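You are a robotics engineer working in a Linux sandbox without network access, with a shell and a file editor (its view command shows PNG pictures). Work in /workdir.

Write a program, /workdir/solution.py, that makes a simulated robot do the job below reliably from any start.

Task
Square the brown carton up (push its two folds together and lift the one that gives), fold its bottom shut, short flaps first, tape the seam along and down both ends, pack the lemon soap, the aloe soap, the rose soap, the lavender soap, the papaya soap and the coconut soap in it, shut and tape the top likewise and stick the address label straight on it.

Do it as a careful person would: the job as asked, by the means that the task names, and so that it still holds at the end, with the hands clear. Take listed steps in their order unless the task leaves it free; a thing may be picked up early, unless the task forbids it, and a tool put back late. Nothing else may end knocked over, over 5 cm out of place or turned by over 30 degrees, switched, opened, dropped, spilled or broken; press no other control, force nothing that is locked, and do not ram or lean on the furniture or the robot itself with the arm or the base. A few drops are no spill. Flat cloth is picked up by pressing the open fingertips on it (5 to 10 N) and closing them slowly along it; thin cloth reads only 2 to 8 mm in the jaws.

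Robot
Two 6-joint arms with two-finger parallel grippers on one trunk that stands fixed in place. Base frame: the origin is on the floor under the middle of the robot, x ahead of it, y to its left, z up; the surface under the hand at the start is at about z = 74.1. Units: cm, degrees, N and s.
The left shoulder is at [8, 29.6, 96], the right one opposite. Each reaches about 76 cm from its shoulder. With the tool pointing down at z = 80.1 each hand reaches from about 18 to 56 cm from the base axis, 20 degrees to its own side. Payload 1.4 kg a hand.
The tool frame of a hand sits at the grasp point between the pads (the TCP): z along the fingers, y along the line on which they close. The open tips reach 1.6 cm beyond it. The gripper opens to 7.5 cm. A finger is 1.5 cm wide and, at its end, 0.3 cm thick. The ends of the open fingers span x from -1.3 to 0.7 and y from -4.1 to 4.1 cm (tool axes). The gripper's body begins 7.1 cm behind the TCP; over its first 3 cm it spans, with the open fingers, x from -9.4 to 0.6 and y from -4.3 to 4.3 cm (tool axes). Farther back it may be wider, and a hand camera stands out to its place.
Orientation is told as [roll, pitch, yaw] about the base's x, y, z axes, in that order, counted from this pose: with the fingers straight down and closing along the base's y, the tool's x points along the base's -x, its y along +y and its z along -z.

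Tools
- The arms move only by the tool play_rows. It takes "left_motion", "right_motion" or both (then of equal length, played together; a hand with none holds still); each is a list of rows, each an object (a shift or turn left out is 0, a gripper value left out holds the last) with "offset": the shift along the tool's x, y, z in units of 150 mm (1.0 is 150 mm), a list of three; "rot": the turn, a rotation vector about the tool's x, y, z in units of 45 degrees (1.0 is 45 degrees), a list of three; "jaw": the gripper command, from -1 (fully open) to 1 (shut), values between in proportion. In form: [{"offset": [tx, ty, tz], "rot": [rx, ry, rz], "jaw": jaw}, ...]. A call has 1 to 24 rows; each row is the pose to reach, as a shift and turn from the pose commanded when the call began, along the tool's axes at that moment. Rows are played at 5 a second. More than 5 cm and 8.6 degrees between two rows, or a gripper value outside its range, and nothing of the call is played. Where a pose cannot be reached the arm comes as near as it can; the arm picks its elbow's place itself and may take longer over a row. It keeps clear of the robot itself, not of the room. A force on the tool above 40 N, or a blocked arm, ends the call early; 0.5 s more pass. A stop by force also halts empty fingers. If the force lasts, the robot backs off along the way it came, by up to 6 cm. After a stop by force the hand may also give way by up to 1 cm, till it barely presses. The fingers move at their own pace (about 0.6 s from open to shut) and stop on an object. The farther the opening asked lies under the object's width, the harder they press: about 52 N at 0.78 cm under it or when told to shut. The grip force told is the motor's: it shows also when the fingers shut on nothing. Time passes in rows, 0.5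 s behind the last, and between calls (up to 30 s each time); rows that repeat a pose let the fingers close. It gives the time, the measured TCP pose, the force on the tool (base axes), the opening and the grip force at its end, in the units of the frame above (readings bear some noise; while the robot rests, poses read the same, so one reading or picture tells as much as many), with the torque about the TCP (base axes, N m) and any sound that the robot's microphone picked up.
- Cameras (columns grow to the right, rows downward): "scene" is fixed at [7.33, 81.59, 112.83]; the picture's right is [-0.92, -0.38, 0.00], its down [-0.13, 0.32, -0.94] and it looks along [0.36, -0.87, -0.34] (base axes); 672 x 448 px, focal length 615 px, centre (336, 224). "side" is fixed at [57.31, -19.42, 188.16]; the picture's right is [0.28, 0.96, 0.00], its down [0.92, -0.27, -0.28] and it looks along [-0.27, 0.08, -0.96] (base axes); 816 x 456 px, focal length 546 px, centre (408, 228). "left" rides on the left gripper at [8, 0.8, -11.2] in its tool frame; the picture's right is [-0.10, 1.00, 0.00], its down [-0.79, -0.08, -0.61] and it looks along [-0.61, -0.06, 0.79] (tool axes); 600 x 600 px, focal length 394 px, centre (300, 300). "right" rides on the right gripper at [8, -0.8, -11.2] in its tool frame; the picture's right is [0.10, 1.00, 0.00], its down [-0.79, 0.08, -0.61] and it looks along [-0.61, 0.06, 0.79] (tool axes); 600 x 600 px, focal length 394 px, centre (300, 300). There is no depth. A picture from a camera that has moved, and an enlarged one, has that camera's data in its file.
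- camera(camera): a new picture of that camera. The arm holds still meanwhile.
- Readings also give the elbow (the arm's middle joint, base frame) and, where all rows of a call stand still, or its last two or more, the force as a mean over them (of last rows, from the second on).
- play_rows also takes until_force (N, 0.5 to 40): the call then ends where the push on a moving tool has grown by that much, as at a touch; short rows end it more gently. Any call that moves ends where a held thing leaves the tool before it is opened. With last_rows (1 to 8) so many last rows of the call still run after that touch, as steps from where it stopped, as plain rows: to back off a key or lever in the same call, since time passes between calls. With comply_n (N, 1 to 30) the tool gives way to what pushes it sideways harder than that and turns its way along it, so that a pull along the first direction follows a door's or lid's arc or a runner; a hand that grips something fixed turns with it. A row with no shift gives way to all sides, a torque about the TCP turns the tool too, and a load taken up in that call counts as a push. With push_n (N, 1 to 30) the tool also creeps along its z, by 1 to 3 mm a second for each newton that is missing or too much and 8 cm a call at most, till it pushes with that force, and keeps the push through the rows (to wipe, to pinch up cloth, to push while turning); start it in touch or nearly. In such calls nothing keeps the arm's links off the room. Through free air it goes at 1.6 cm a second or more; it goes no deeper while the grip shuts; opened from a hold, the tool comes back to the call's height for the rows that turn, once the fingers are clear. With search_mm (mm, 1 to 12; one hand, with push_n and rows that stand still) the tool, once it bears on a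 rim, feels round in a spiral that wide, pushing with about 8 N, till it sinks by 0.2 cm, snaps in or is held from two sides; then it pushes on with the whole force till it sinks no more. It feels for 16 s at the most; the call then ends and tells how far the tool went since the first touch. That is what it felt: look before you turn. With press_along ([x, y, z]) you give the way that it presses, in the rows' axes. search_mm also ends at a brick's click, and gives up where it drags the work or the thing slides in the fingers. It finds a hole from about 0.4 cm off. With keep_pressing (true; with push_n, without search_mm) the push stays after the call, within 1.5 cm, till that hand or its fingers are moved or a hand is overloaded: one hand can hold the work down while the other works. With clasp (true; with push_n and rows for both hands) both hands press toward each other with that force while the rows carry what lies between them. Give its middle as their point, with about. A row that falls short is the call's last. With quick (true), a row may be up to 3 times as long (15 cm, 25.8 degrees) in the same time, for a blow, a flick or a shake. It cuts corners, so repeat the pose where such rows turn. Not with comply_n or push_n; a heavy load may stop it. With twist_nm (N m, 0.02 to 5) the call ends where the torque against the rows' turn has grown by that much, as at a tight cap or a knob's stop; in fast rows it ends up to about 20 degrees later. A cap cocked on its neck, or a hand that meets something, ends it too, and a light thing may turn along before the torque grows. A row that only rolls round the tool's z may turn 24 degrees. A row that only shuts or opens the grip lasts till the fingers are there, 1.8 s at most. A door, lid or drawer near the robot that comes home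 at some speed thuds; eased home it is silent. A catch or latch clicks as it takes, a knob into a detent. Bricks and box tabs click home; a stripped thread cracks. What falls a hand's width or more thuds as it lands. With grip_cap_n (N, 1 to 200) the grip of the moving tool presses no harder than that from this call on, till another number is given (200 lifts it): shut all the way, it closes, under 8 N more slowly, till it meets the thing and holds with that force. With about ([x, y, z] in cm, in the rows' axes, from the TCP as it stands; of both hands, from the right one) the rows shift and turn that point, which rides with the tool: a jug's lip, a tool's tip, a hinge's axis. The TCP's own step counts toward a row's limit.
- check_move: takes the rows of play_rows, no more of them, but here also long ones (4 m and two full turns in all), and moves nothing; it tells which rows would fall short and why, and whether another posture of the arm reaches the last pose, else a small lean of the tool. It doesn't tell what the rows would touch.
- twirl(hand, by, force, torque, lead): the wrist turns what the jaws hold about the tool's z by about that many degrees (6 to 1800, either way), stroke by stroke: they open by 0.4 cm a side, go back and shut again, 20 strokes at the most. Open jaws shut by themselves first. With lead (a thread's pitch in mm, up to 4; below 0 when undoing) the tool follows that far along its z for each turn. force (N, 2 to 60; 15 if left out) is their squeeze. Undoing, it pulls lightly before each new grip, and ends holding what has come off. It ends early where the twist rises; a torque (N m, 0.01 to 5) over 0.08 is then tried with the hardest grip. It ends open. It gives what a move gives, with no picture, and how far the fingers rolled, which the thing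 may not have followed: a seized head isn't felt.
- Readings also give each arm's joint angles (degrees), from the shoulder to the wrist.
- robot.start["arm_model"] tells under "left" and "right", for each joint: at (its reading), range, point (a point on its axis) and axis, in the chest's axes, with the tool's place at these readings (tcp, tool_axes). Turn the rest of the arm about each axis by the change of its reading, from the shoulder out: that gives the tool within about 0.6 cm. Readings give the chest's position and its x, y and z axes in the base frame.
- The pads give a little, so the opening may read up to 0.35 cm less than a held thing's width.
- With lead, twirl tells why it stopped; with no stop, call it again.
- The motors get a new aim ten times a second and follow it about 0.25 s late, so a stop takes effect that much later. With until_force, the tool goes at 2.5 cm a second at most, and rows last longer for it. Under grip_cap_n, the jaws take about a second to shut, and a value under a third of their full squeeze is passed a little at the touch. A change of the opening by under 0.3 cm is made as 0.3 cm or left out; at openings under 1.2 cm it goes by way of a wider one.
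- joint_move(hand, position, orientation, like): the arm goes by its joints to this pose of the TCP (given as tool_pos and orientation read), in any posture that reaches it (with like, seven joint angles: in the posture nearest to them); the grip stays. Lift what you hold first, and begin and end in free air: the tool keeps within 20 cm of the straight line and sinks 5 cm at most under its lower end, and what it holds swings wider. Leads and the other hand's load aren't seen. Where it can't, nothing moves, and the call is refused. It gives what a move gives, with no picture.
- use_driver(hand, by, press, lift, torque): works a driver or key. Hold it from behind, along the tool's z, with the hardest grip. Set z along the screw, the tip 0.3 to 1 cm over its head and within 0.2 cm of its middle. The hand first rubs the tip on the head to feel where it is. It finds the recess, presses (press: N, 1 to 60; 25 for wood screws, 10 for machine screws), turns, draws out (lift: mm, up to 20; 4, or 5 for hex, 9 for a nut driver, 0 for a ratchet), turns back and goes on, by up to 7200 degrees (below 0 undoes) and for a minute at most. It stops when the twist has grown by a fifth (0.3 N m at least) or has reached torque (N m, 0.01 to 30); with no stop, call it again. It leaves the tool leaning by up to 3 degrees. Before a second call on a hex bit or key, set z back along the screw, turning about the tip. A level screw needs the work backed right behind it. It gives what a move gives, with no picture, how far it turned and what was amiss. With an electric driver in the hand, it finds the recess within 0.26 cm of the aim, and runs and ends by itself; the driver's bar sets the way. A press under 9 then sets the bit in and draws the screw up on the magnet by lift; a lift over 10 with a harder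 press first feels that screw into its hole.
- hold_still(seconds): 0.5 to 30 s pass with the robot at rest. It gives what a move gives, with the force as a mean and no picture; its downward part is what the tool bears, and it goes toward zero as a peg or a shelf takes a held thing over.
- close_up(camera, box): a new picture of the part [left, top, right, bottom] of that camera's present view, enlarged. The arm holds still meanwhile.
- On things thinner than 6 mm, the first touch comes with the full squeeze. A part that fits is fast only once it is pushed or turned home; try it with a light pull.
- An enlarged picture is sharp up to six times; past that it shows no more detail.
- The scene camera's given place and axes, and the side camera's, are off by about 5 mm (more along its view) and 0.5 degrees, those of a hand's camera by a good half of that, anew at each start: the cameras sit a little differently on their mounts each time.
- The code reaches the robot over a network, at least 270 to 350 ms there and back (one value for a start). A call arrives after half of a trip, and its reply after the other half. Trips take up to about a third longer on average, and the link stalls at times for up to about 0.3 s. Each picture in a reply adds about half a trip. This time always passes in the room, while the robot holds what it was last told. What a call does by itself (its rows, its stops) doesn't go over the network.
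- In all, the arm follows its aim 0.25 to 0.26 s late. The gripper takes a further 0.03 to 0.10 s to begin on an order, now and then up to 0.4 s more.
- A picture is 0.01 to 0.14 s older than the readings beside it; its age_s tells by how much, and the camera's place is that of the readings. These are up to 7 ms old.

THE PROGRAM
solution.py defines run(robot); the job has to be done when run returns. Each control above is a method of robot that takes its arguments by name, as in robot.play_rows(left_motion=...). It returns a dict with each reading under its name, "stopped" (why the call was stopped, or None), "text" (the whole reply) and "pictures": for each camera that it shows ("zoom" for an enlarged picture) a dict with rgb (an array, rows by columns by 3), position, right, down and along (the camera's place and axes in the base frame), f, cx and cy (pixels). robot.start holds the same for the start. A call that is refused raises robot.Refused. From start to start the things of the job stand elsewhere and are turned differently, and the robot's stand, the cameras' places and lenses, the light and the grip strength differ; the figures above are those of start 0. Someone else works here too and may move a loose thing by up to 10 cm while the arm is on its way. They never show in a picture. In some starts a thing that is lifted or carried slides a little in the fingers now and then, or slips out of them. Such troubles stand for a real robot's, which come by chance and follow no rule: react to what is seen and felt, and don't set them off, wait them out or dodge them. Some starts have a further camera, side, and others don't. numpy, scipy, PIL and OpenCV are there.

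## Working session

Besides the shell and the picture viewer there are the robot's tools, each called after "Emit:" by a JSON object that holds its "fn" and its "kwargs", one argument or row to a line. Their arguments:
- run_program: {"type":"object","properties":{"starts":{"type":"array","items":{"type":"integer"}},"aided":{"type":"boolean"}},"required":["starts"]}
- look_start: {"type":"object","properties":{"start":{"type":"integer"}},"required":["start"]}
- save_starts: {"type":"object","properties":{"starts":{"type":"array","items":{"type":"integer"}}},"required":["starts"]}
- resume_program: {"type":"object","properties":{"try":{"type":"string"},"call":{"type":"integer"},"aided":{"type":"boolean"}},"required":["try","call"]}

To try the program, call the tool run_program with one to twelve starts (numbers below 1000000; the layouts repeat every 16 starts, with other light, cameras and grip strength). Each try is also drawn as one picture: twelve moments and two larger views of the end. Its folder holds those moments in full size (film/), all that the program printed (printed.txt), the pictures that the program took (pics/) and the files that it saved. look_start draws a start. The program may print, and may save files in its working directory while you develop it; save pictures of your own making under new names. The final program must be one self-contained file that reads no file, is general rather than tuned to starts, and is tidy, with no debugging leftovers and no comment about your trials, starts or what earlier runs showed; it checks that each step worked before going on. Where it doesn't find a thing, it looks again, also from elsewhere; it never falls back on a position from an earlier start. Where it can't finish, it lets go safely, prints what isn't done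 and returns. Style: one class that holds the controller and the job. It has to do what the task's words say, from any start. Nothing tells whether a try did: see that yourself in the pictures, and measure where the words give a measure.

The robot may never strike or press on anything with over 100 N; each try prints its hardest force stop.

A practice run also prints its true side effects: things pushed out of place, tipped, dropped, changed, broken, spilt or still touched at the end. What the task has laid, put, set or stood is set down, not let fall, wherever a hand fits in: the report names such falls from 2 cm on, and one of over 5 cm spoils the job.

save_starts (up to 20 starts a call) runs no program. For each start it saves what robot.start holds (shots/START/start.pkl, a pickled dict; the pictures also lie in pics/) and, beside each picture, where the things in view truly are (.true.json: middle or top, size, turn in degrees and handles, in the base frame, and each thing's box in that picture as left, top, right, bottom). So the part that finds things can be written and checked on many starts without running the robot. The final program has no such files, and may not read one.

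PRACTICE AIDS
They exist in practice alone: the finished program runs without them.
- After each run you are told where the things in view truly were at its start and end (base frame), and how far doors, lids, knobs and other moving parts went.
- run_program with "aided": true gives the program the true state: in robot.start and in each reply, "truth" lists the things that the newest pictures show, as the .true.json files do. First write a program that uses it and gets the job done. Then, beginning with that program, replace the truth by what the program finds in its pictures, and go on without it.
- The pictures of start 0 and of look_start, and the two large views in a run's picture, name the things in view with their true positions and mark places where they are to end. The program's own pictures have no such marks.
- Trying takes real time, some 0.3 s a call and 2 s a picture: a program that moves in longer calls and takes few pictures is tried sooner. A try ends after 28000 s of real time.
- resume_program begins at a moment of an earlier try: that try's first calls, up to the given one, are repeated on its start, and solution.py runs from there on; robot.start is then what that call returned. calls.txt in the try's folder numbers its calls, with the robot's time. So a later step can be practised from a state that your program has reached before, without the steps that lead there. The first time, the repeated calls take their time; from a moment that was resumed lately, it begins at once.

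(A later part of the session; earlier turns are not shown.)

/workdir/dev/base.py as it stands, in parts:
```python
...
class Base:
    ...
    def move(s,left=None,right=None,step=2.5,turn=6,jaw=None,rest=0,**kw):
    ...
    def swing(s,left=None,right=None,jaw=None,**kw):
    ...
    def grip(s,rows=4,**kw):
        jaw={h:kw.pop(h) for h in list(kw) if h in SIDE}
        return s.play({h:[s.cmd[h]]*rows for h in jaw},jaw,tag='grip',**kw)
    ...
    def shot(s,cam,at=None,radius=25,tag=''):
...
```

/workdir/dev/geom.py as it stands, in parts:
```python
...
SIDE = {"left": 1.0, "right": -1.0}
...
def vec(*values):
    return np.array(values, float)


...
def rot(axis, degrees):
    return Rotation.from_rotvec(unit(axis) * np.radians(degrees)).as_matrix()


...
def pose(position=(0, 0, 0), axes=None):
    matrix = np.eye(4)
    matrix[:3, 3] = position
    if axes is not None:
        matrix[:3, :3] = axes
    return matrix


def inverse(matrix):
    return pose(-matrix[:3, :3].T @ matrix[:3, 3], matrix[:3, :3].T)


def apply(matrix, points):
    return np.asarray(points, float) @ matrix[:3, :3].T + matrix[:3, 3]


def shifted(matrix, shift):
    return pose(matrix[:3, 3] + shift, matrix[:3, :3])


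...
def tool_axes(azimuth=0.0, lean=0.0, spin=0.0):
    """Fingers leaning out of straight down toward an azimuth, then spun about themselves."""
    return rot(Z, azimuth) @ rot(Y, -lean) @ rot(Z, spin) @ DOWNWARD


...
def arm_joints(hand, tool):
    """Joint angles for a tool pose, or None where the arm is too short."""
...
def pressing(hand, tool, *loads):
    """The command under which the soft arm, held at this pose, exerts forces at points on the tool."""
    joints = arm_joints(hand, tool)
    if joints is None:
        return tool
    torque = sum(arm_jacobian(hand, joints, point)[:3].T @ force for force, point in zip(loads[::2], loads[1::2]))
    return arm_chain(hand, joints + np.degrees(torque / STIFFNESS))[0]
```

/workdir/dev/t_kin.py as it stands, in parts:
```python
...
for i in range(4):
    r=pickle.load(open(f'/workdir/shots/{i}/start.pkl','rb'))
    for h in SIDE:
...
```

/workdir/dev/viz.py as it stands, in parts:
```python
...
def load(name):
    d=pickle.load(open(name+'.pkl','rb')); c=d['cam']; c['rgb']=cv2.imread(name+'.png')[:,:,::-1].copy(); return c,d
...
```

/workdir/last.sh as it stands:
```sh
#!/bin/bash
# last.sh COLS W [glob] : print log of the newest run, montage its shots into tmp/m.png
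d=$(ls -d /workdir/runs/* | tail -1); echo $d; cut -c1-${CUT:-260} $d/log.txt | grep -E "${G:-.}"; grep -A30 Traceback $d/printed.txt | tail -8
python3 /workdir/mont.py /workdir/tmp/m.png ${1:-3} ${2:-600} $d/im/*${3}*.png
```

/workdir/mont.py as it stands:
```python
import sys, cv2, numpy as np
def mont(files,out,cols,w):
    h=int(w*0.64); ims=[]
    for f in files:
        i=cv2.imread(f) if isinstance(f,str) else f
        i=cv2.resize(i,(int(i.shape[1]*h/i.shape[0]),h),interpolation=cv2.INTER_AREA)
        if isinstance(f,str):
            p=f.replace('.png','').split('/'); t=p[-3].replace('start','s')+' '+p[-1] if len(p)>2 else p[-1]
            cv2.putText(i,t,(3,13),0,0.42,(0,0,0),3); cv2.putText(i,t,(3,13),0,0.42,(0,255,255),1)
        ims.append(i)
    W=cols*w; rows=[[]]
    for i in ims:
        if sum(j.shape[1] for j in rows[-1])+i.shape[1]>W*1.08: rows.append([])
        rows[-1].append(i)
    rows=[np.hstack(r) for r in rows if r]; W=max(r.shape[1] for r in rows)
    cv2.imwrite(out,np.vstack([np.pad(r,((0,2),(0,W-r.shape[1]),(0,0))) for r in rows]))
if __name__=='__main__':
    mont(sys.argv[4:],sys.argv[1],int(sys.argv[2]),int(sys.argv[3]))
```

```bash
cd /workdir && CUT=200 ./last.sh 3 560
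```

```text
/workdir/runs/014_start15
#1 t=3.3  | L [44.1 10.9 88.4] e[-0.2  0.4  0.1] a1.0 F[-2.1 -0.3 -0.4] w7.51 | R [ 40.  -38.   94.9] e[ 0.   0.  -0.1] a0.9 F[ 0.3  0.1 -0.1] w5.0
#2 shot right : C[44.2, 7.4, 75.4] yaw-94.0 tilt0 G[47.0, -37.3, 79.2] yaw7.0 tilt0 fbf=0 ftf=0 lbf=0 ltf=0 lw=2
#3 t=7.0  | L [44.6 10.7 78.2] e[0.4 0.1 1. ] a0.9 F[-1.2  0.5  3. ] w7.51 | R [ 41.1 -39.9  79. ] e[ 0.3 -0.1  0.6] a0.5 F[0.2 0.3 1. ] w5.0
#4 t=8.5  | L [44.5 10.8 77.9] e[ 3.8 -2.3  4.4] a10.0 F[-1.2  1.4 15.4] w7.51
#5 t=10.4 grip | R [ 41.2 -40.   78.9] e[ 0.3 -0.2  0.5] a1.1 F[-0.5  0.1  2.4] w2.18
#6 t=13.4  | R [ 39.1 -39.6  96. ] e[-1.7  0.3 -2.8] a6.7 F[ 0.5  0.9 -4. ] w2.18
#7 t=17.4  | R [ 48.8 -11.  105.4] e[-0.5 -0.8 -3. ] a6.8 F[-1.6  0.  -4.3] w2.18
#8 t=19.2  | R [ 49.3 -10.8 101. ] e[-0.2 -0.7 -2.3] a6.3 F[ 0.1 -0.3 -3.7] w2.18
#9 shot scene : C[44.2, 7.3, 75.4] yaw-94.0 tilt0 G[52.9, -11.9, 95.9] yaw10.0 tilt95 fbf=0 ftf=0 kw=178 lbf=0 ltf=0 lw=2
#10 shot left : C[44.2, 7.3, 75.4] yaw-94.0 tilt0 G[52.9, -11.9, 95.9] yaw10.0 tilt95 fbf=0 ftf=0 kw=178 lbf=0 ltf=0 lw=2
#11 t=23.2  | R [ 49.2 -10.8  97.8] e[ 0.1 -0.3  0.2] a1.4 F[-0.5 -0.6  0.5] w2.18
#12 shot scene : C[44.2, 7.3, 75.4] yaw-94.0 tilt0 G[52.8, -11.9, 92.7] yaw10.0 tilt95 fbf=0 ftf=0 kw=178 lbf=0 ltf=0 lw=2
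#13 t=27.0  | R [ 42.6 -10.2  97.8] e[ 0.5 -0.1  0.2] a1.0 F[ 1.5 -0.7  1.3] w2.18
#14 shot scene : C[44.2, 7.3, 75.4] yaw-94.0 tilt0 G[46.4, -11.1, 92.8] yaw13.0 tilt96 fbf=0 ftf=0 kw=178 lbf=0 ltf=0 lw=2
#15 t=30.3  | R [ 42.4 -10.2  97.5] e[2.  1.  4.6] a12.4 F[0.9 0.1 7.4] w2.18
#16 t=33.3  | R [36.8 -9.8 97.6] e[2.4 1.  4.3] a13.0 F[ 1.1 -0.4  8.6] w2.18
#17 shot scene : C[44.2, 7.3, 75.4] yaw-94.0 tilt0 G[40.8, -10.8, 92.8] yaw10.0 tilt95 fbf=0 ftf=0 kw=178 lbf=0 ltf=0 lw=2
#18 shot left : C[44.2, 7.3, 75.4] yaw-94.0 tilt0 G[40.8, -10.8, 92.8] yaw10.0 tilt95 fbf=0 ftf=0 kw=178 lbf=0 ltf=0 lw=2
#19 t=38.5  | R [36.2 -9.9 99.7] e[-0.5 -0.7 -3.2] a7.6 F[-0.6 -0.1 -4.6] w2.18
#20 shot scene : C[44.2, 7.3, 75.4] yaw-94.0 tilt0 G[39.6, -10.9, 94.3] yaw9.0 tilt94 fbf=0 ftf=0 kw=178 lbf=0 ltf=0 lw=2
#21 shot left : C[44.2, 7.3, 75.4] yaw-94.0 tilt0 G[39.6, -10.9, 94.3] yaw9.0 tilt94 fbf=0 ftf=0 kw=178 lbf=0 ltf=0 lw=2
```

View /workdir/tmp/m.png

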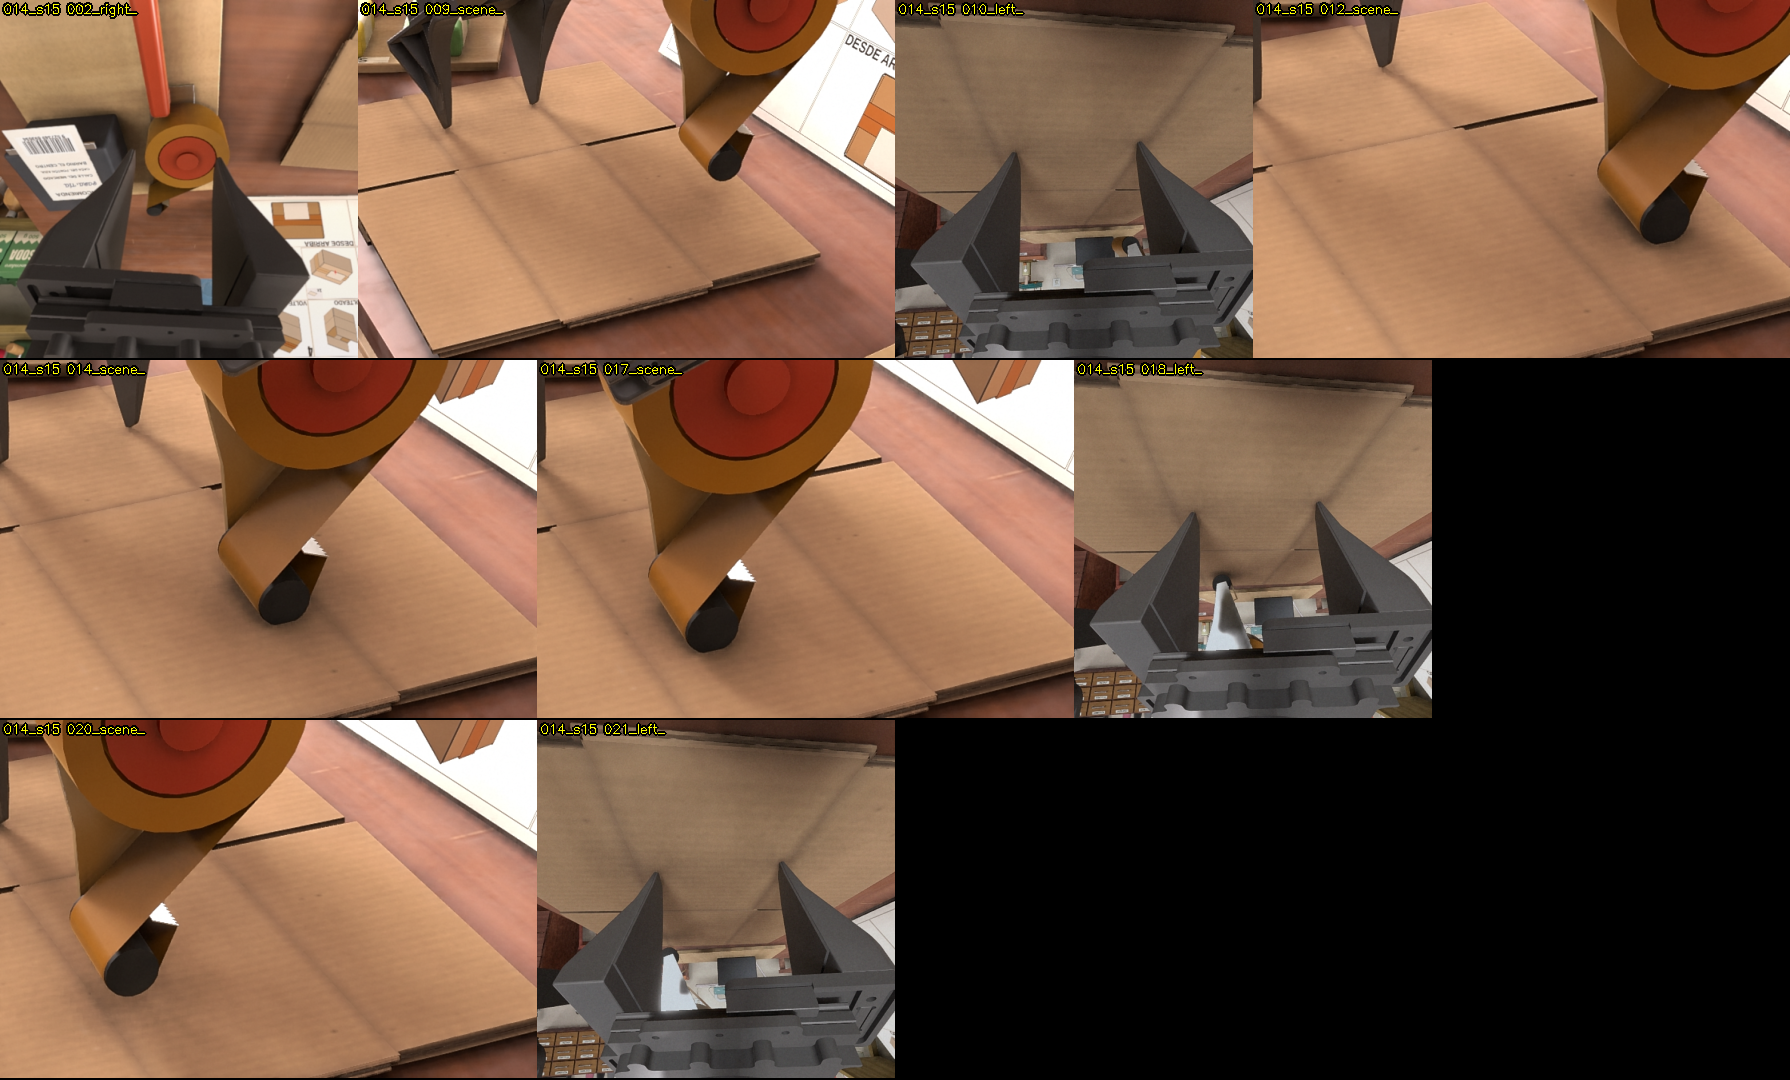

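```bash
cd /workdir && cat > dev/exp.py <<'EOF'
from base import *
TIP=vec(-0.3,0,1.6); ROLLER=vec(23.3,-3.25,0); COM=vec(11.5,1.5,0)
def run(robot):
    s=Base(robot,('014_start15',21))
    zt,F,H=s.mem['zt'],s.mem['F'],s.mem['H']
    def tip(h,p,A,f=(0,0,0)):
        return pressing(h,F@pose(vec(*p)-A@TIP,A),F[:3,:3]@vec(*f),TIP)
    A=tool_axes(-80,35)
    def gun(p,phi,f=0,drag=0,tilt=4):
        A=F[:3,:3]@rot(X,tilt)@np.array([-Z,X,-Y]).T@rot(Z,-phi); T=pose(apply(F,p)-A@ROLLER,A)@H
        return pressing('right',T,-f*Z-drag*F[:3,0],apply(inverse(H),ROLLER),4.3*Z,apply(inverse(H),COM))
    mid=apply(F,(0,-18,5))
    s.move(right=gun((4,-18,4),-45),rest=2)
    s.move(right=gun((4,-18,2),-45,10),step=.7,rest=2)
    s.move(right=gun((-2,-18,2),-45,10),step=.7,rest=2)
    s.shot('scene',mid,8)
    s.move(right=gun((-2,-18,5),-20),left=[tip('left',(0,2,15),A),tip('left',(0,22,18),tool_axes(-80,55))])
    mid=apply(F,(0,3,5))
    s.move(right=gun((1,3,5),-20),rest=2)
    s.move(right=gun((1,3,2),-20,10),step=.7,rest=2)
    s.shot('scene',mid,8)
    s.move(right=gun((-4,3,2),-20,10),step=.7,rest=2)
    s.shot('scene',mid,8)
    s.move(right=gun((-9,3,2),-20,10),step=.7,rest=2)
    s.shot('scene',mid,10);s.shot('left')
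    s.move(right=gun((-9,3,5),-20,0),step=.7,rest=2)
    s.shot('scene',mid,10);s.shot('left')
EOF
```

```text
(no output)
```

Emit:
{"fn": "resume_program", "kwargs": {
  "try": "014_start15",
  "call": 21,
  "aided": true
}}

```text
start 15: the program crashed; ended at 54 s after 5 calls; force stops 0; side effects: pc gun is still touched; picture: runs/015_start15/film.png
truly, at the start (base frame, cm): brown carton middle [44.2, 7.4, 75.4], turned -94.0 degrees; lemon soap middle [38.8, 31.3, 77.6], turned -26.0 degrees; brown carton inside top [39.7, 7.6, 83.5], turned -94.0 degrees; aloe soap middle [46.4, 27.6, 77.6], turned -26.0 degrees; rose soap middle [43.1, 40.0, 77.6], turned -26.0 degrees; lavender soap middle [50.7, 36.2, 77.6], turned -26.0 degrees; papaya soap middle [47.4, 48.6, 77.6], turned -26.0 degrees; coconut soap middle [55.0, 44.8, 77.6], turned -26.0 degrees; address label middle [50.4, -50.9, 83.8], turned -83.0 degrees; brown carton back bottom flap middle [34.1, -8.0, 76.3], turned to 0.0 degrees (shut 90.0, open 0.0); brown carton right bottom flap middle [34.3, -11.1, 75.6], turned to -0.0 degrees (shut 90.0, open 0.0); brown carton front bottom flap middle [35.0, 7.9, 75.4], turned to 0.0 degrees (shut 90.0, open 0.0); brown carton left bottom flap middle [35.6, 10.9, 76.0], turned to 0.0 degrees (shut 90.0, open 0.0); soap board middle [46.7, 37.6, 75.7], turned -26.0 degrees; brown carton back wall middle [43.2, -8.6, 76.3], turned to 178.0 degrees (shut 90.0, open 0.0); brown carton right wall middle [43.0, -11.6, 75.6], turned to 2.0 degrees (shut 90.0, open 0.0)
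truly, at the end (base frame, cm): brown carton middle [43.5, 7.6, 75.4], turned -90.0 degrees; lemon soap middle [38.8, 31.3, 77.6], turned -26.0 degrees; brown carton inside top [39.0, 7.6, 83.5], turned -90.0 degrees; aloe soap middle [46.4, 27.6, 77.6], turned -26.0 degrees; rose soap middle [43.1, 40.0, 77.6], turned -26.0 degrees; lavender soap middle [50.7, 36.2, 77.6], turned -26.0 degrees; papaya soap middle [47.4, 48.6, 77.6], turned -26.0 degrees; coconut soap middle [55.0, 44.8, 77.6], turned -26.0 degrees; address label middle [50.4, -50.9, 83.8], turned -83.0 degrees; red tape gun middle [40.4, -11.6, 95.2], turned 22.0 degrees; soap board middle [46.7, 37.6, 75.7], turned -26.0 degrees; brown carton back bottom flap middle [34.3, -8.4, 76.3], turned to 0.0 degrees (shut 90.0, open 0.0); brown carton right bottom flap middle [34.7, -11.4, 75.6], turned to 0.0 degrees (shut 90.0, open 0.0); brown carton back wall middle [43.4, -8.4, 76.3], turned to 178.0 degrees (shut 90.0, open 0.0); brown carton right wall middle [43.4, -11.4, 75.6], turned to 2.0 degrees (shut 90.0, open 0.0); brown carton left wall middle [43.5, 10.6, 76.0], turned to 2.0 degrees (shut 90.0, open 0.0)
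truly, parts that move: brown carton back bottom flap turns from 90 (shut) to 0 (open) degrees: 0 at the start, 0 to 0 on the way, 0 at the end; brown carton right bottom flap turns from 90 (shut) to 0 (open) degrees: -0 at the start, -0 to -0 on the way, 0 at the end; brown carton front bottom flap turns from 90 (shut) to 0 (open) degrees: 0 at the start, 0 to 0 on the way, 0 at the end; brown carton left bottom flap turns from 90 (shut) to 0 (open) degrees: 0 at the start, 0 to 0 on the way, 0 at the end; brown carton back wall turns from 90 (shut) to 0 (open) degrees: 178 at the start, 178 to 178 on the way, 178 at the end; brown carton right wall turns from 90 (shut) to 0 (open) degrees: 2 at the start, 2 to 2 on the way, 2 at the end; brown carton left wall turns from 90 (shut) to 0 (open) degrees: 2 at the start, 2 to 2 on the way, 2 at the end; brown carton left top flap turns from 90 (shut) to 0 (open) degrees: 0 at the start, 0 to 0 on the way, 0 at the end
Traceback (most recent call last):
  File "solution.py", line 5, in run
    exp.run(robot)
    ~~~~~~~^^^^^^^
  File "/workdir/dev/exp.py", line 19, in run
    s.move(right=gun((1,3,5),-20),rest=2)
    ~~~~~~^^^^^^^^^^^^^^^^^^^^^^^^^^^^^^^
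  File "/workdir/dev/base.py", line 84, in move
    return s.play(paths,jaw,**kw)
           ~~~~~~^^^^^^^^^^^^^^^^
  File "/workdir/dev/base.py", line 55, in play
    if m<-0.5: raise RuntimeError('unreachable')
               ^^^^^^^^^^^^^^^^^^^^^^^^^^^^^^^^^
RuntimeError: unreachable
```

```bash
cd /workdir && CUT=200 ./last.sh 3 560
```

```text
/workdir/runs/015_start15
#22 t=41.9  | R [ 35.2 -10.7  96.5] e[-0.4 -0.3 -2.3] a8.1 F[ 0.   0.5 -3.1] w2.18
#23 t=46.1  | R [ 34.8 -10.7  94.4] e[2.1 0.9 5.1] a16.6 F[-1.3 -0.2  7.4] w2.18
#24 t=49.1  | R [ 29.3 -10.4  94.3] e[2.7 0.9 5.1] a17.5 F[ 1.4 -0.1  5.1] w2.18
#25 shot scene : C[44.2, 7.3, 75.4] yaw-94.0 tilt0 G[35.2, -11.3, 91.2] yaw6.0 tilt98 fbf=0 ftf=0 kbf=0 lbf=0 ltf=0 lw=2
#26 t=53.9  | L [45.4 30.8 94. ] e[-0.2 -0.1  0.1] a0.7 F[-1.8 -1.2  0. ] w7.51 | R [ 36.9 -11.2 100.4] e[-0.5 -0.5 -2.5] a6.5 F[-1.7  0.3 -5.1] w2.18
  !! margin right -17.1 [ 36.8  18.  106.5  -4.4  61.  135.1]
    ~~~~~~^^^^^^^^^^^^^^^^^^^^^^^^^^^^^^^
  File "/workdir/dev/base.py", line 84, in move
    return s.play(paths,jaw,**kw)
           ~~~~~~^^^^^^^^^^^^^^^^
  File "/workdir/dev/base.py", line 55, in play
    if m<-0.5: raise RuntimeError('unreachable')
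               ^^^^^^^^^^^^^^^^^^^^^^^^^^^^^^^^^
RuntimeError: unreachable
```

View /workdir/tmp/m.png

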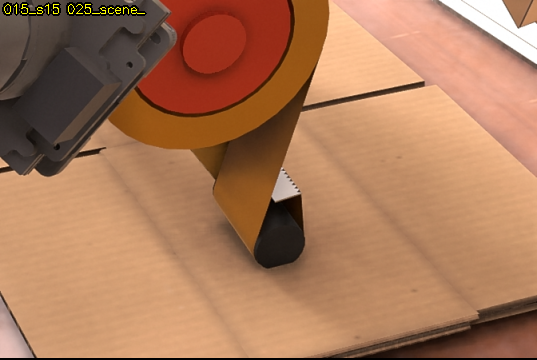

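```bash
cd /workdir && python3 - <<'EOF'
import json,glob,pickle
for i in range(16):
    T={}
    for f in glob.glob(f'shots/{i}/pics/*.true.json'):
        for t in json.load(open(f))['things']: T[t['name']]=t
    st=pickle.load(open(f'shots/{i}/start.pkl','rb'))
    c=T['brown carton']; l=T.get('address label',{}); b=T.get('soap board',{})
    print(i,c['centre'],c['yaw'],'label',l.get('centre'),l.get('yaw'),'soaps',b.get('centre'),b.get('yaw'),'scene',[round(x) for x in st['pictures']['scene']['position']])
EOF
```

```text
0 [34.5, -7.9, 74.3] -96.0 label [43.1, -58.7, 82.7] -84.0 soaps [37.7, 25.4, 74.6] 170.0 scene [7, 82, 113]
1 [48.4, -2.2, 75.5] -97.0 label [48.8, -55.4, 83.9] -89.0 soaps None None scene [-14, -85, 129]
2 [36.7, 3.7, 75.1] -76.0 label [41.7, -47.0, 83.6] -92.0 soaps None None scene [11, -93, 117]
3 [43.3, 10.5, 74.8] -99.0 label [51.0, -40.3, 83.2] -88.0 soaps None None scene [-1, 93, 107]
4 [26.9, 0.6, 75.4] -80.0 label [41.1, -50.8, 83.8] -84.0 soaps [37.0, 35.6, 75.8] 75.0 scene [71, 79, 132]
5 [44.4, -14.1, 75.0] -110.0 label [45.0, -67.9, 83.4] -80.0 soaps None None scene [-18, -101, 115]
6 [42.0, -5.1, 75.4] -78.0 label [51.4, -56.1, 83.9] -80.0 soaps None None scene [-8, -90, 123]
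7 [42.4, -3.9, 74.3] -97.0 label [49.3, -54.3, 82.7] -85.0 soaps [49.6, 33.3, 74.7] -97.0 scene [4, -93, 123]
8 [44.8, 3.8, 73.8] -92.0 label [47.0, -47.2, 82.2] -92.0 soaps None None scene [-8, -79, 123]
9 [39.3, -3.3, 74.2] -87.0 label [46.0, -53.9, 82.6] -87.0 soaps [44.2, 30.8, 74.6] 42.0 scene [21, -102, 115]
10 [40.1, 2.7, 75.4] -107.0 label [39.8, -53.0, 83.8] -95.0 soaps None None scene [3, 78, 119]
11 [36.6, -11.3, 75.4] -96.0 label [35.5, -62.4, 83.8] -96.0 soaps None None scene [-19, -90, 133]
12 [36.4, 8.6, 75.2] -91.0 label [39.1, -42.4, 83.7] -91.0 soaps None None scene [2, -87, 111]
13 [40.9, 5.7, 74.8] -88.0 label [46.5, -45.1, 83.3] -88.0 soaps [35.7, 37.0, 75.2] 8.0 scene [-1, -126, 113]
14 [44.8, 6.3, 75.2] -96.0 label [42.0, -45.5, 83.7] -95.0 soaps None None scene [-35, 111, 124]
15 [44.2, 7.4, 75.4] -94.0 label [50.4, -50.9, 83.8] -83.0 soaps [46.7, 37.6, 75.7] -26.0 scene [7, -92, 127]
```

```bash
cd /workdir && cat > dev/exp.py <<'EOF'
from base import *
TIP=vec(-0.3,0,1.6); ROLLER=vec(23.3,-3.25,0); COM=vec(11.5,1.5,0)
def run(robot):
    s=Base(robot)
    c=s.truth['brown carton']; zt=c['foot_top_z'][0]; s.mem['zt']=zt
    F=pose((*c['centre'][:2],zt),rot(Z,c['yaw']+90)); s.mem['F']=F
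    def tip(h,p,A,f=(0,0,0)):
        return pressing(h,F@pose(vec(*p)-A@TIP,A),F[:3,:3]@vec(*f),TIP)
    s.swing(right=pose((36,-50,95),tool_axes(0,10)),left=tip('left',(-3,22,14),tool_axes(-80,60)),jaw={'right':5})
    s.shot('right')
    g=s.truth['red tape gun']; G=pose(g['handles'][0],rot(Z,g['yaw'])); s.mem['G']=G
    H=pose((3,0,-0.4),tool_axes(0,30)); s.mem['H']=H
    s.move(right=[shifted(G@H,6*Z),shifted(G@H,-0.4*Z)],step=1.5)
    s.grip(right=0)
    s.move(right=shifted(G@H,20*Z),step=2)
    def gun(p,phi,f=0,drag=0,tilt=-2):
        A=F[:3,:3]@rot(X,tilt)@np.array([-Z,X,-Y]).T@rot(Z,-phi); T=pose(apply(F,p)-A@ROLLER,A)@H
        return pressing('right',T,-f*Z-drag*F[:3,0],apply(inverse(H),ROLLER),4.3*Z,apply(inverse(H),COM))
    mid=apply(F,(-3,3,5))
    s.swing(right=gun((1,3,8),-20))
    s.move(right=gun((1,3,5),-20),rest=2)
    s.move(right=gun((1,3,2),-20,10),step=.7,rest=2)
    s.shot('scene',mid,8)
    s.move(right=gun((-4,3,2),-20,10),step=.7,rest=2)
    s.shot('scene',mid,8)
    s.move(right=gun((-9,3,2),-20,10),step=.7,rest=2)
    s.shot('scene',mid,10);s.shot('left')
    s.move(right=gun((-9,3,5),-20,0),step=.7,rest=2)
    s.shot('scene',mid,10);s.shot('left')
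EOF
```

```text
(no output)
```

Emit:
{"fn": "run_program", "kwargs": {
  "starts": [5],
  "aided": true
}}

```text
start 5: the program crashed; ended at 13 s after 5 calls; force stops 0; side effects: pc gun is still touched; picture: runs/016_start5/film.png
truly, at the start (base frame, cm): brown carton middle [44.4, -14.1, 75.0], turned -110.0 degrees; lemon soap middle [59.7, 28.2, 77.4], turned -178.0 degrees; brown carton inside top [40.2, -12.6, 83.2], turned -110.0 degrees; aloe soap middle [50.2, 28.0, 77.4], turned -178.0 degrees; rose soap middle [60.0, 18.2, 77.4], turned -178.0 degrees; lavender soap middle [50.5, 17.9, 77.4], turned -178.0 degrees; papaya soap middle [60.3, 8.2, 77.4], turned -178.0 degrees; coconut soap middle [50.8, 7.9, 77.4], turned -178.0 degrees; address label middle [45.0, -67.9, 83.4], turned -80.0 degrees; brown carton left bottom flap middle [37.2, -8.3, 75.7], turned to 0.0 degrees (shut 90.0, open 0.0); brown carton front bottom flap middle [35.8, -11.1, 75.0], turned to 0.0 degrees (shut 90.0, open 0.0); brown carton back bottom flap middle [30.5, -26.1, 75.9], turned to 0.0 degrees (shut 90.0, open 0.0); brown carton left wall middle [45.4, -11.3, 75.7], turned to 2.0 degrees (shut 90.0, open 0.0); brown carton right bottom flap middle [29.8, -29.1, 75.3], turned to -0.0 degrees (shut 90.0, open 0.0); brown carton back wall middle [39.1, -29.2, 75.9], turned to 178.0 degrees (shut 90.0, open 0.0); brown carton right wall middle [38.1, -32.0, 75.3], turned to 2.0 degrees (shut 90.0, open 0.0)
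truly, at the end (base frame, cm): lemon soap middle [59.7, 28.2, 77.4], turned -178.0 degrees; brown carton inside top [40.2, -12.6, 83.2], turned -110.0 degrees; aloe soap middle [50.2, 28.0, 77.4], turned -178.0 degrees; rose soap middle [60.0, 18.2, 77.4], turned -178.0 degrees; lavender soap middle [50.5, 17.9, 77.4], turned -178.0 degrees; papaya soap middle [60.3, 8.2, 77.4], turned -178.0 degrees; coconut soap middle [50.8, 7.9, 77.4], turned -178.0 degrees; address label middle [45.0, -67.9, 83.4], turned -80.0 degrees; red tape gun middle [39.6, -54.2, 95.8], turned 12.0 degrees; soap board middle [55.2, 18.6, 75.4], turned -178.0 degrees; packing tool board middle [42.4, -61.8, 75.4], turned -80.0 degrees; label feeder middle [47.5, -67.4, 79.7], turned -80.0 degrees; brown carton left wall middle [45.4, -11.3, 75.7], turned to 2.0 degrees (shut 90.0, open 0.0); brown carton left bottom flap middle [37.2, -8.3, 75.7], turned to 0.0 degrees (shut 90.0, open 0.0); brown carton left top flap middle [53.7, -14.2, 75.7], turned to 0.0 degrees (shut 90.0, open 0.0); brown carton front bottom flap middle [35.8, -11.1, 75.0], turned to 0.0 degrees (shut 90.0, open 0.0)
truly, parts that move: brown carton left bottom flap turns from 90 (shut) to 0 (open) degrees: 0 at the start, 0 to 0 on the way, 0 at the end; brown carton front bottom flap turns from 90 (shut) to 0 (open) degrees: 0 at the start, 0 to 0 on the way, 0 at the end; brown carton back bottom flap turns from 90 (shut) to 0 (open) degrees: 0 at the start, 0 to 0 on the way, 0 at the end; brown carton left wall turns from 90 (shut) to 0 (open) degrees: 2 at the start, 2 to 2 on the way, 2 at the end; brown carton right bottom flap turns from 90 (shut) to 0 (open) degrees: -0 at the start, -0 to -0 on the way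, -0 at the end; brown carton back wall turns from 90 (shut) to 0 (open) degrees: 178 at the start, 178 to 178 on the way, 178 at the end; brown carton right wall turns from 90 (shut) to 0 (open) degrees: 2 at the start, 2 to 2 on the way, 2 at the end; brown carton right top flap turns from 90 (shut) to 0 (open) degrees: -0 at the start, -0 to -0 on the way, -0 at the end
Traceback (most recent call last):
  File "solution.py", line 5, in run
    exp.run(robot)
    ~~~~~~~^^^^^^^
  File "/workdir/dev/exp.py", line 20, in run
    s.swing(right=gun((1,3,8),-20))
    ~~~~~~~^^^^^^^^^^^^^^^^^^^^^^^^
  File "/workdir/dev/base.py", line 94, in swing
    return s.play({h:p[1:] for h,p in paths.items()},jaw,**kw)
           ~~~~~~^^^^^^^^^^^^^^^^^^^^^^^^^^^^^^^^^^^^^^^^^^^^^
  File "/workdir/dev/base.py", line 55, in play
    if m<-0.5: raise RuntimeError('unreachable')
               ^^^^^^^^^^^^^^^^^^^^^^^^^^^^^^^^^
RuntimeError: unreachable
```

```bash
cd /workdir && CUT=200 ./last.sh 3 560
```

```text
/workdir/runs/016_start5
#1 t=4.0  | L [49.   9.5 89.4] e[-0.4  0.4  0. ] a1.0 F[-3.2  0.2 -0.3] w7.51 | R [ 36.1 -49.8  95.2] e[0.1 0.2 0.2] a0.6 F[-0.3  0.8  0.3] w5.0
#2 shot right : G[40.8, -54.5, 78.8] yaw10.0 tilt0 lbf=0 lw=2 rtf=-0 rw=2
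#3 t=8.2  | R [ 35.  -57.7  78.7] e[ 0.1 -0.3  0.7] a0.7 F[ 0.4 -0.6 -0.3] w5.0
#4 t=10.1 grip | R [ 35.1 -57.4  78.5] e[0.1 0.  0.5] a0.4 F[-0.6 -0.5  3.7] w2.18
#5 t=13.2  | R [ 33.9 -57.   96. ] e[-1.1  0.4 -2.4] a4.9 F[ 0.6 -0.5 -5.6] w2.18
  !! margin right -9.5 [ 11.   -1.9 126.   -0.7  48.5 127.5]
    ~~~~~~~^^^^^^^^^^^^^^^^^^^^^^^^
  File "/workdir/dev/base.py", line 94, in swing
    return s.play({h:p[1:] for h,p in paths.items()},jaw,**kw)
           ~~~~~~^^^^^^^^^^^^^^^^^^^^^^^^^^^^^^^^^^^^^^^^^^^^^
  File "/workdir/dev/base.py", line 55, in play
    if m<-0.5: raise RuntimeError('unreachable')
               ^^^^^^^^^^^^^^^^^^^^^^^^^^^^^^^^^
RuntimeError: unreachable
```

View /workdir/tmp/m.png

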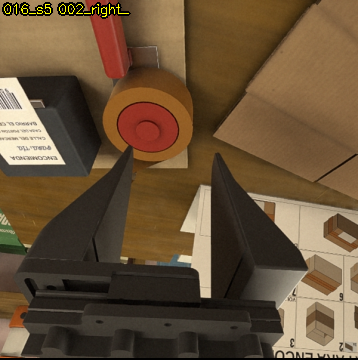

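```bash
cd /workdir && cat > dev/exp.py <<'EOF'
from base import *
TIP=vec(-0.3,0,1.6); ROLLER=vec(23.3,-3.25,0); COM=vec(11.5,1.5,0)
def run(robot):
    s=Base(robot,('016_start5',5))
    zt,F,H=s.mem['zt'],s.mem['F'],s.mem['H']
    def gun(p,phi,f=0,drag=0,tilt=-2):
        A=F[:3,:3]@rot(X,tilt)@np.array([-Z,X,-Y]).T@rot(Z,-phi); T=pose(apply(F,p)-A@ROLLER,A)@H
        return pressing('right',T,-f*Z-drag*F[:3,0],apply(inverse(H),ROLLER),4.3*Z,apply(inverse(H),COM))
    mid=apply(F,(-3,3,5)); ph=8
    s.swing(right=gun((1,3,8),ph))
    s.move(right=gun((1,3,5),ph),rest=2)
    s.move(right=gun((1,3,2),ph,10),step=.7,rest=2)
    s.shot('scene',mid,8)
    s.move(right=gun((-4,3,2),ph,10),step=.7,rest=2)
    s.shot('scene',mid,8)
    s.move(right=gun((-9,3,2),ph,10),step=.7,rest=2)
    s.shot('scene',mid,10);s.shot('left')
    s.move(right=gun((-9,3,5),ph,0),step=.7,rest=2)
    s.shot('scene',mid,10);s.shot('left')
EOF
```

```text
(no output)
```

Emit:
{"fn": "resume_program", "kwargs": {
  "try": "016_start5",
  "call": 5,
  "aided": true
}}

```text
start 5: the program crashed; ended at 13 s after 0 calls; force stops 0; side effects: pc gun is still touched; picture: runs/017_start5/film.png
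truly, at the start (base frame, cm): brown carton middle [44.4, -14.1, 75.0], turned -110.0 degrees; lemon soap middle [59.7, 28.2, 77.4], turned -178.0 degrees; brown carton inside top [40.2, -12.6, 83.2], turned -110.0 degrees; aloe soap middle [50.2, 28.0, 77.4], turned -178.0 degrees; rose soap middle [60.0, 18.2, 77.4], turned -178.0 degrees; lavender soap middle [50.5, 17.9, 77.4], turned -178.0 degrees; papaya soap middle [60.3, 8.2, 77.4], turned -178.0 degrees; coconut soap middle [50.8, 7.9, 77.4], turned -178.0 degrees; address label middle [45.0, -67.9, 83.4], turned -80.0 degrees; brown carton left bottom flap middle [37.2, -8.3, 75.7], turned to 0.0 degrees (shut 90.0, open 0.0); brown carton front bottom flap middle [35.8, -11.1, 75.0], turned to 0.0 degrees (shut 90.0, open 0.0); brown carton back bottom flap middle [30.5, -26.1, 75.9], turned to 0.0 degrees (shut 90.0, open 0.0); brown carton left wall middle [45.4, -11.3, 75.7], turned to 2.0 degrees (shut 90.0, open 0.0); brown carton right bottom flap middle [29.8, -29.1, 75.3], turned to -0.0 degrees (shut 90.0, open 0.0); brown carton back wall middle [39.1, -29.2, 75.9], turned to 178.0 degrees (shut 90.0, open 0.0); brown carton right wall middle [38.1, -32.0, 75.3], turned to 2.0 degrees (shut 90.0, open 0.0)
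truly, at the end (base frame, cm): lemon soap middle [59.7, 28.2, 77.4], turned -178.0 degrees; brown carton inside top [40.2, -12.6, 83.2], turned -110.0 degrees; aloe soap middle [50.2, 28.0, 77.4], turned -178.0 degrees; rose soap middle [60.0, 18.2, 77.4], turned -178.0 degrees; lavender soap middle [50.5, 17.9, 77.4], turned -178.0 degrees; papaya soap middle [60.3, 8.2, 77.4], turned -178.0 degrees; coconut soap middle [50.8, 7.9, 77.4], turned -178.0 degrees; address label middle [45.0, -67.9, 83.4], turned -80.0 degrees; red tape gun middle [39.6, -54.2, 95.8], turned 12.0 degrees; soap board middle [55.2, 18.6, 75.4], turned -178.0 degrees; packing tool board middle [42.4, -61.8, 75.4], turned -80.0 degrees; label feeder middle [47.5, -67.4, 79.7], turned -80.0 degrees; brown carton left wall middle [45.4, -11.3, 75.7], turned to 2.0 degrees (shut 90.0, open 0.0); brown carton left bottom flap middle [37.2, -8.3, 75.7], turned to 0.0 degrees (shut 90.0, open 0.0); brown carton left top flap middle [53.7, -14.2, 75.7], turned to 0.0 degrees (shut 90.0, open 0.0); brown carton front bottom flap middle [35.8, -11.1, 75.0], turned to 0.0 degrees (shut 90.0, open 0.0)
truly, parts that move: brown carton left bottom flap turns from 90 (shut) to 0 (open) degrees: 0 at the start, 0 to 0 on the way, 0 at the end; brown carton front bottom flap turns from 90 (shut) to 0 (open) degrees: 0 at the start, 0 to 0 on the way, 0 at the end; brown carton back bottom flap turns from 90 (shut) to 0 (open) degrees: 0 at the start, 0 to 0 on the way, 0 at the end; brown carton left wall turns from 90 (shut) to 0 (open) degrees: 2 at the start, 2 to 2 on the way, 2 at the end; brown carton right bottom flap turns from 90 (shut) to 0 (open) degrees: -0 at the start, -0 to -0 on the way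, -0 at the end; brown carton back wall turns from 90 (shut) to 0 (open) degrees: 178 at the start, 178 to 178 on the way, 178 at the end; brown carton right wall turns from 90 (shut) to 0 (open) degrees: 2 at the start, 2 to 2 on the way, 2 at the end; brown carton right top flap turns from 90 (shut) to 0 (open) degrees: -0 at the start, -0 to -0 on the way, -0 at the end
Traceback (most recent call last):
  File "solution.py", line 5, in run
    exp.run(robot)
    ~~~~~~~^^^^^^^
  File "/workdir/dev/exp.py", line 10, in run
    s.swing(right=gun((1,3,8),ph))
    ~~~~~~~^^^^^^^^^^^^^^^^^^^^^^^
  File "/workdir/dev/base.py", line 94, in swing
    return s.play({h:p[1:] for h,p in paths.items()},jaw,**kw)
           ~~~~~~^^^^^^^^^^^^^^^^^^^^^^^^^^^^^^^^^^^^^^^^^^^^^
  File "/workdir/dev/base.py", line 55, in play
    if m<-0.5: raise RuntimeError('unreachable')
               ^^^^^^^^^^^^^^^^^^^^^^^^^^^^^^^^^
RuntimeError: unreachable
```

```bash
cd /workdir && CUT=200 ./last.sh 3 560
```

```text
/workdir/runs/017_start5
  !! margin right -12.4 [  2.3  24.6  89.6  35.   32.5 130.4]
    ~~~~~~~^^^^^^^^^^^^^^^^^^^^^^^
  File "/workdir/dev/base.py", line 94, in swing
    return s.play({h:p[1:] for h,p in paths.items()},jaw,**kw)
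           ~~~~~~^^^^^^^^^^^^^^^^^^^^^^^^^^^^^^^^^^^^^^^^^^^^^
  File "/workdir/dev/base.py", line 55, in play
    if m<-0.5: raise RuntimeError('unreachable')
               ^^^^^^^^^^^^^^^^^^^^^^^^^^^^^^^^^
RuntimeError: unreachable[ WARN:0@0.007] global loadsave.cpp:275 findDecoder imread_('/workdir/runs/017_start5/im/**.png'): can't open/read file: check file path/integrity
Traceback (most recent call last):
  File "/workdir/mont.py", line 18, in <module>
    mont(sys.argv[4:],sys.argv[1],int(sys.argv[2]),int(sys.argv[3]))
    ~~~~^^^^^^^^^^^^^^^^^^^^^^^^^^^^^^^^^^^^^^^^^^^^^^^^^^^^^^^^^^^^
  File "/workdir/mont.py", line 6, in mont
    i=cv2.resize(i,(int(i.shape[1]*h/i.shape[0]),h),interpolation=cv2.INTER_AREA)
                        ^^^^^^^
AttributeError: 'NoneType' object has no attribute 'shape'
```

View /workdir/tmp/m.png

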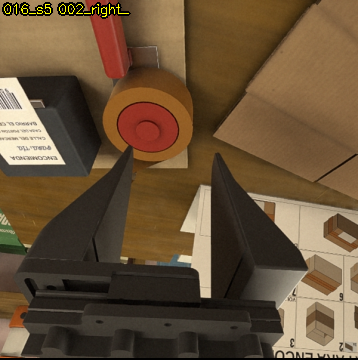

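```bash
cd /workdir && cat > dev/dry.py <<'EOF'
"""dry.py START : run exp.py against a fake robot (commands are reached exactly); prints the log"""
import sys, os, json, glob, pickle, numpy as np
sys.path.insert(0,'/workdir/dev'); sys.dont_write_bytecode=True
import base
from geom import *
os.makedirs('/workdir/tmp/dry',exist_ok=True); os.chdir('/workdir/tmp/dry')
i=int(sys.argv[1])%16
st=pickle.load(open(f'/workdir/shots/{i}/start.pkl','rb'))
T={}
for f in glob.glob(f'/workdir/shots/{i}/pics/*.true.json'):
    for t in json.load(open(f))['things']: T[t['name']]=t
l=T['address label']; yaw=l['yaw']+90
T['red tape gun']=dict(name='red tape gun',yaw=yaw,tilt=0,centre=[0,0,0],handles=[(vec(*l['centre'])+rot(Z,yaw)@vec(-11.2,12,-4.6)).tolist()])
st['truth']=list(T.values())
class R:
    start=st
    def __getattr__(s,n): return lambda **k: dict(text='',stopped=None)
B=base.Base
def report(s,r,hands,tag=''):
    for h in SIDE: s.at[h]=s.cmd[h].copy()
    print(f'#{s.n}',tag,*[f"{h[0].upper()} {s.cmd[h][:3,3]} q{arm_joints(h,s.cmd[h]).round()}" for h in hands])
B.report=report; B.log=lambda s,*a: print(*a); B.save=lambda s:None
def shot(s,*a,**k): s.n+=1
B.shot=shot
import exp; exp.run(R())
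EOF
cat > dev/exp.py <<'EOF'
from base import *
TIP=vec(-0.3,0,1.6); ROLLER=vec(23.3,-3.25,0); COM=vec(11.5,1.5,0)
def run(robot):
    s=Base(robot)
    c=s.truth['brown carton']; zt=c['foot_top_z'][0]; s.mem['zt']=zt
    F=pose((*c['centre'][:2],zt),rot(Z,c['yaw']+90)); s.mem['F']=F
    def tip(h,p,A,f=(0,0,0)):
        return pressing(h,F@pose(vec(*p)-A@TIP,A),F[:3,:3]@vec(*f),TIP)
    s.swing(right=pose((38,-45,95),tool_axes(0,10)),left=tip('left',(-3,22,14),tool_axes(-80,60)),jaw={'right':5})
    s.shot('right')
    g=s.truth['red tape gun']; G=pose(g['handles'][0],rot(Z,g['yaw'])); s.mem['G']=G
    H=pose((0,0,-0.2),tool_axes(0,45)); s.mem['H']=H
    s.move(right=[shifted(G@H,6*Z),shifted(G@H,-0.4*Z)],step=1.5)
    s.grip(right=0)
    s.move(right=shifted(G@H,20*Z),step=2)
    def gun(p,phi,f=0,drag=0,tilt=-3):
        A=F[:3,:3]@rot(X,tilt)@np.array([-Z,X,-Y]).T@rot(Z,-phi); T=pose(apply(F,p)-A@ROLLER,A)@H
        return pressing('right',T,-f*Z-drag*F[:3,0],apply(inverse(H),ROLLER),4.3*Z,apply(inverse(H),COM))
    mid=apply(F,(-3,3,5)); ph=-25
    s.swing(right=gun((1,3,8),ph))
    s.move(right=gun((1,3,5),ph),rest=2)
    s.move(right=gun((1,3,2),ph,10),step=.7,rest=2)
    s.shot('scene',mid,8)
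    s.move(right=gun((-4,3,2),ph,10),step=.7,rest=2)
    s.shot('scene',mid,8)
    s.move(right=gun((-9,3,2),ph,10),step=.7,rest=2)
    s.shot('scene',mid,10);s.shot('left')
    s.move(right=gun((-9,3,5),ph,0),step=.7,rest=2)
    s.shot('scene',mid,10);s.shot('left')
EOF
python3 dev/dry.py 6
```

```text
#1  L [33.9 17.2 89.7] q[  4.  -8. 147.   5.  39. -46.] R [ 38. -45.  95.] q[-24.  18.  89.  63.  86. -24.]
#3  R [ 38.3 -46.2  78.7] q[-37.  21. 139. -14.  59. -37.]
#4 grip R [ 38.3 -46.2  78.7] q[-37.  21. 139. -14.  59. -37.]
#5  R [ 38.3 -46.2  99.1] q[-37.  -4. 113.  37.  59. -37.]
#6  R [ 35.8  -1.3 108.5] q[ 24.  -0. 106.  35.  51. 102.]
#7  R [ 35.9  -1.3 105.5] q[ 24.   0. 112.  28.  51. 102.]
#8  R [33.8 -3.3 96.1] q[ 24.   5. 120.  31.  56. 104.]
#10  R [28.9 -4.4 96.3] q[ 27.  -6. 131.  30.  57. 106.]
#12  R [24.  -5.6 96.3] q[ 30. -18. 140.  31.  59. 109.]
#15  R [ 26.2  -3.3 105.4] q[ 30. -22. 131.  28.  55. 107.]
```

Emit:
{"fn": "run_program", "kwargs": {
  "starts": [6],
  "aided": true
}}

```text
start 6: the program ran to its end; ended at 35 s after 17 calls; force stops 0; side effects: pc gun is still touched; picture: runs/018_start6/film.png
truly, at the start (base frame, cm): brown carton middle [42.0, -5.1, 75.4], turned -78.0 degrees; lemon soap middle [45.6, 21.0, 77.9], turned 19.0 degrees; brown carton inside top [37.7, -6.1, 83.6], turned -78.0 degrees; aloe soap middle [54.0, 23.9, 77.9], turned 19.0 degrees; rose soap middle [42.4, 30.3, 77.9], turned 19.0 degrees; lavender soap middle [50.8, 33.2, 77.9], turned 19.0 degrees; papaya soap middle [39.2, 39.6, 77.9], turned 19.0 degrees; coconut soap middle [47.6, 42.5, 77.9], turned 19.0 degrees; address label middle [51.4, -56.1, 83.9], turned -80.0 degrees; brown carton left bottom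 flap middle [32.9, -4.0, 76.1], turned to 0.0 degrees (shut 90.0, open 0.0); brown carton front bottom flap middle [33.1, -7.1, 75.4], turned to 0.0 degrees (shut 90.0, open 0.0); brown carton left wall middle [41.4, -2.2, 76.1], turned to 2.0 degrees (shut 90.0, open 0.0); brown carton back bottom flap middle [36.5, -22.7, 76.4], turned to 0.0 degrees (shut 90.0, open 0.0); brown carton left top flap middle [50.0, -0.4, 76.1], turned to 0.0 degrees (shut 90.0, open 0.0); brown carton front top flap middle [51.0, -3.2, 75.4], turned to 0.0 degrees (shut 90.0, open 0.0); brown carton back wall middle [45.4, -20.8, 76.4], turned to 178.0 degrees (shut 90.0, open 0.0)
truly, at the end (base frame, cm): brown carton middle [42.0, -5.1, 75.4], turned -78.0 degrees; lemon soap middle [45.6, 21.0, 77.9], turned 19.0 degrees; brown carton inside top [37.7, -6.1, 83.6], turned -78.0 degrees; aloe soap middle [54.0, 23.9, 77.9], turned 19.0 degrees; rose soap middle [42.4, 30.3, 77.9], turned 19.0 degrees; lavender soap middle [50.8, 33.2, 77.9], turned 19.0 degrees; papaya soap middle [39.2, 39.6, 77.9], turned 19.0 degrees; coconut soap middle [47.6, 42.5, 77.9], turned 19.0 degrees; address label middle [51.4, -56.1, 83.9], turned -80.0 degrees; red tape gun middle [30.8, -4.6, 94.1], turned 2.0 degrees; soap board middle [46.8, 31.2, 75.8], turned 19.0 degrees; brown carton left wall middle [41.4, -2.2, 76.1], turned to 2.0 degrees (shut 90.0, open 0.0); brown carton left bottom flap middle [32.9, -4.0, 76.1], turned to 0.4 degrees (shut 90.0, open 0.0); brown carton front bottom flap middle [33.1, -7.1, 75.4], turned to -0.0 degrees (shut 90.0, open 0.0); brown carton left top flap middle [50.0, -0.4, 76.1], turned to 0.0 degrees (shut 90.0, open 0.0); brown carton front top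 flap middle [51.0, -3.2, 75.4], turned to 0.0 degrees (shut 90.0, open 0.0)
truly, parts that move: brown carton left bottom flap turns from 90 (shut) to 0 (open) degrees: 0 at the start, 0 to 0.4 on the way, 0.4 at the end; brown carton front bottom flap turns from 90 (shut) to 0 (open) degrees: 0 at the start, 0 to 0 on the way, -0 at the end; brown carton left wall turns from 90 (shut) to 0 (open) degrees: 2 at the start, 2 to 2 on the way, 2 at the end; brown carton back bottom flap turns from 90 (shut) to 0 (open) degrees: 0 at the start, 0 to 0 on the way, 0 at the end; brown carton left top flap turns from 90 (shut) to 0 (open) degrees: 0 at the start, 0 to 0 on the way, 0 at the end; brown carton front top flap turns from 90 (shut) to 0 (open) degrees: 0 at the start, 0 to 0 on the way, 0 at the end; brown carton back wall turns from 90 (shut) to 0 (open) degrees: 178 at the start, 178 to 178 on the way, 178 at the end; brown carton right bottom flap turns from 90 (shut) to 0 (open) degrees: -0 at the start, -0 to -0 on the way, -0 at the end
```

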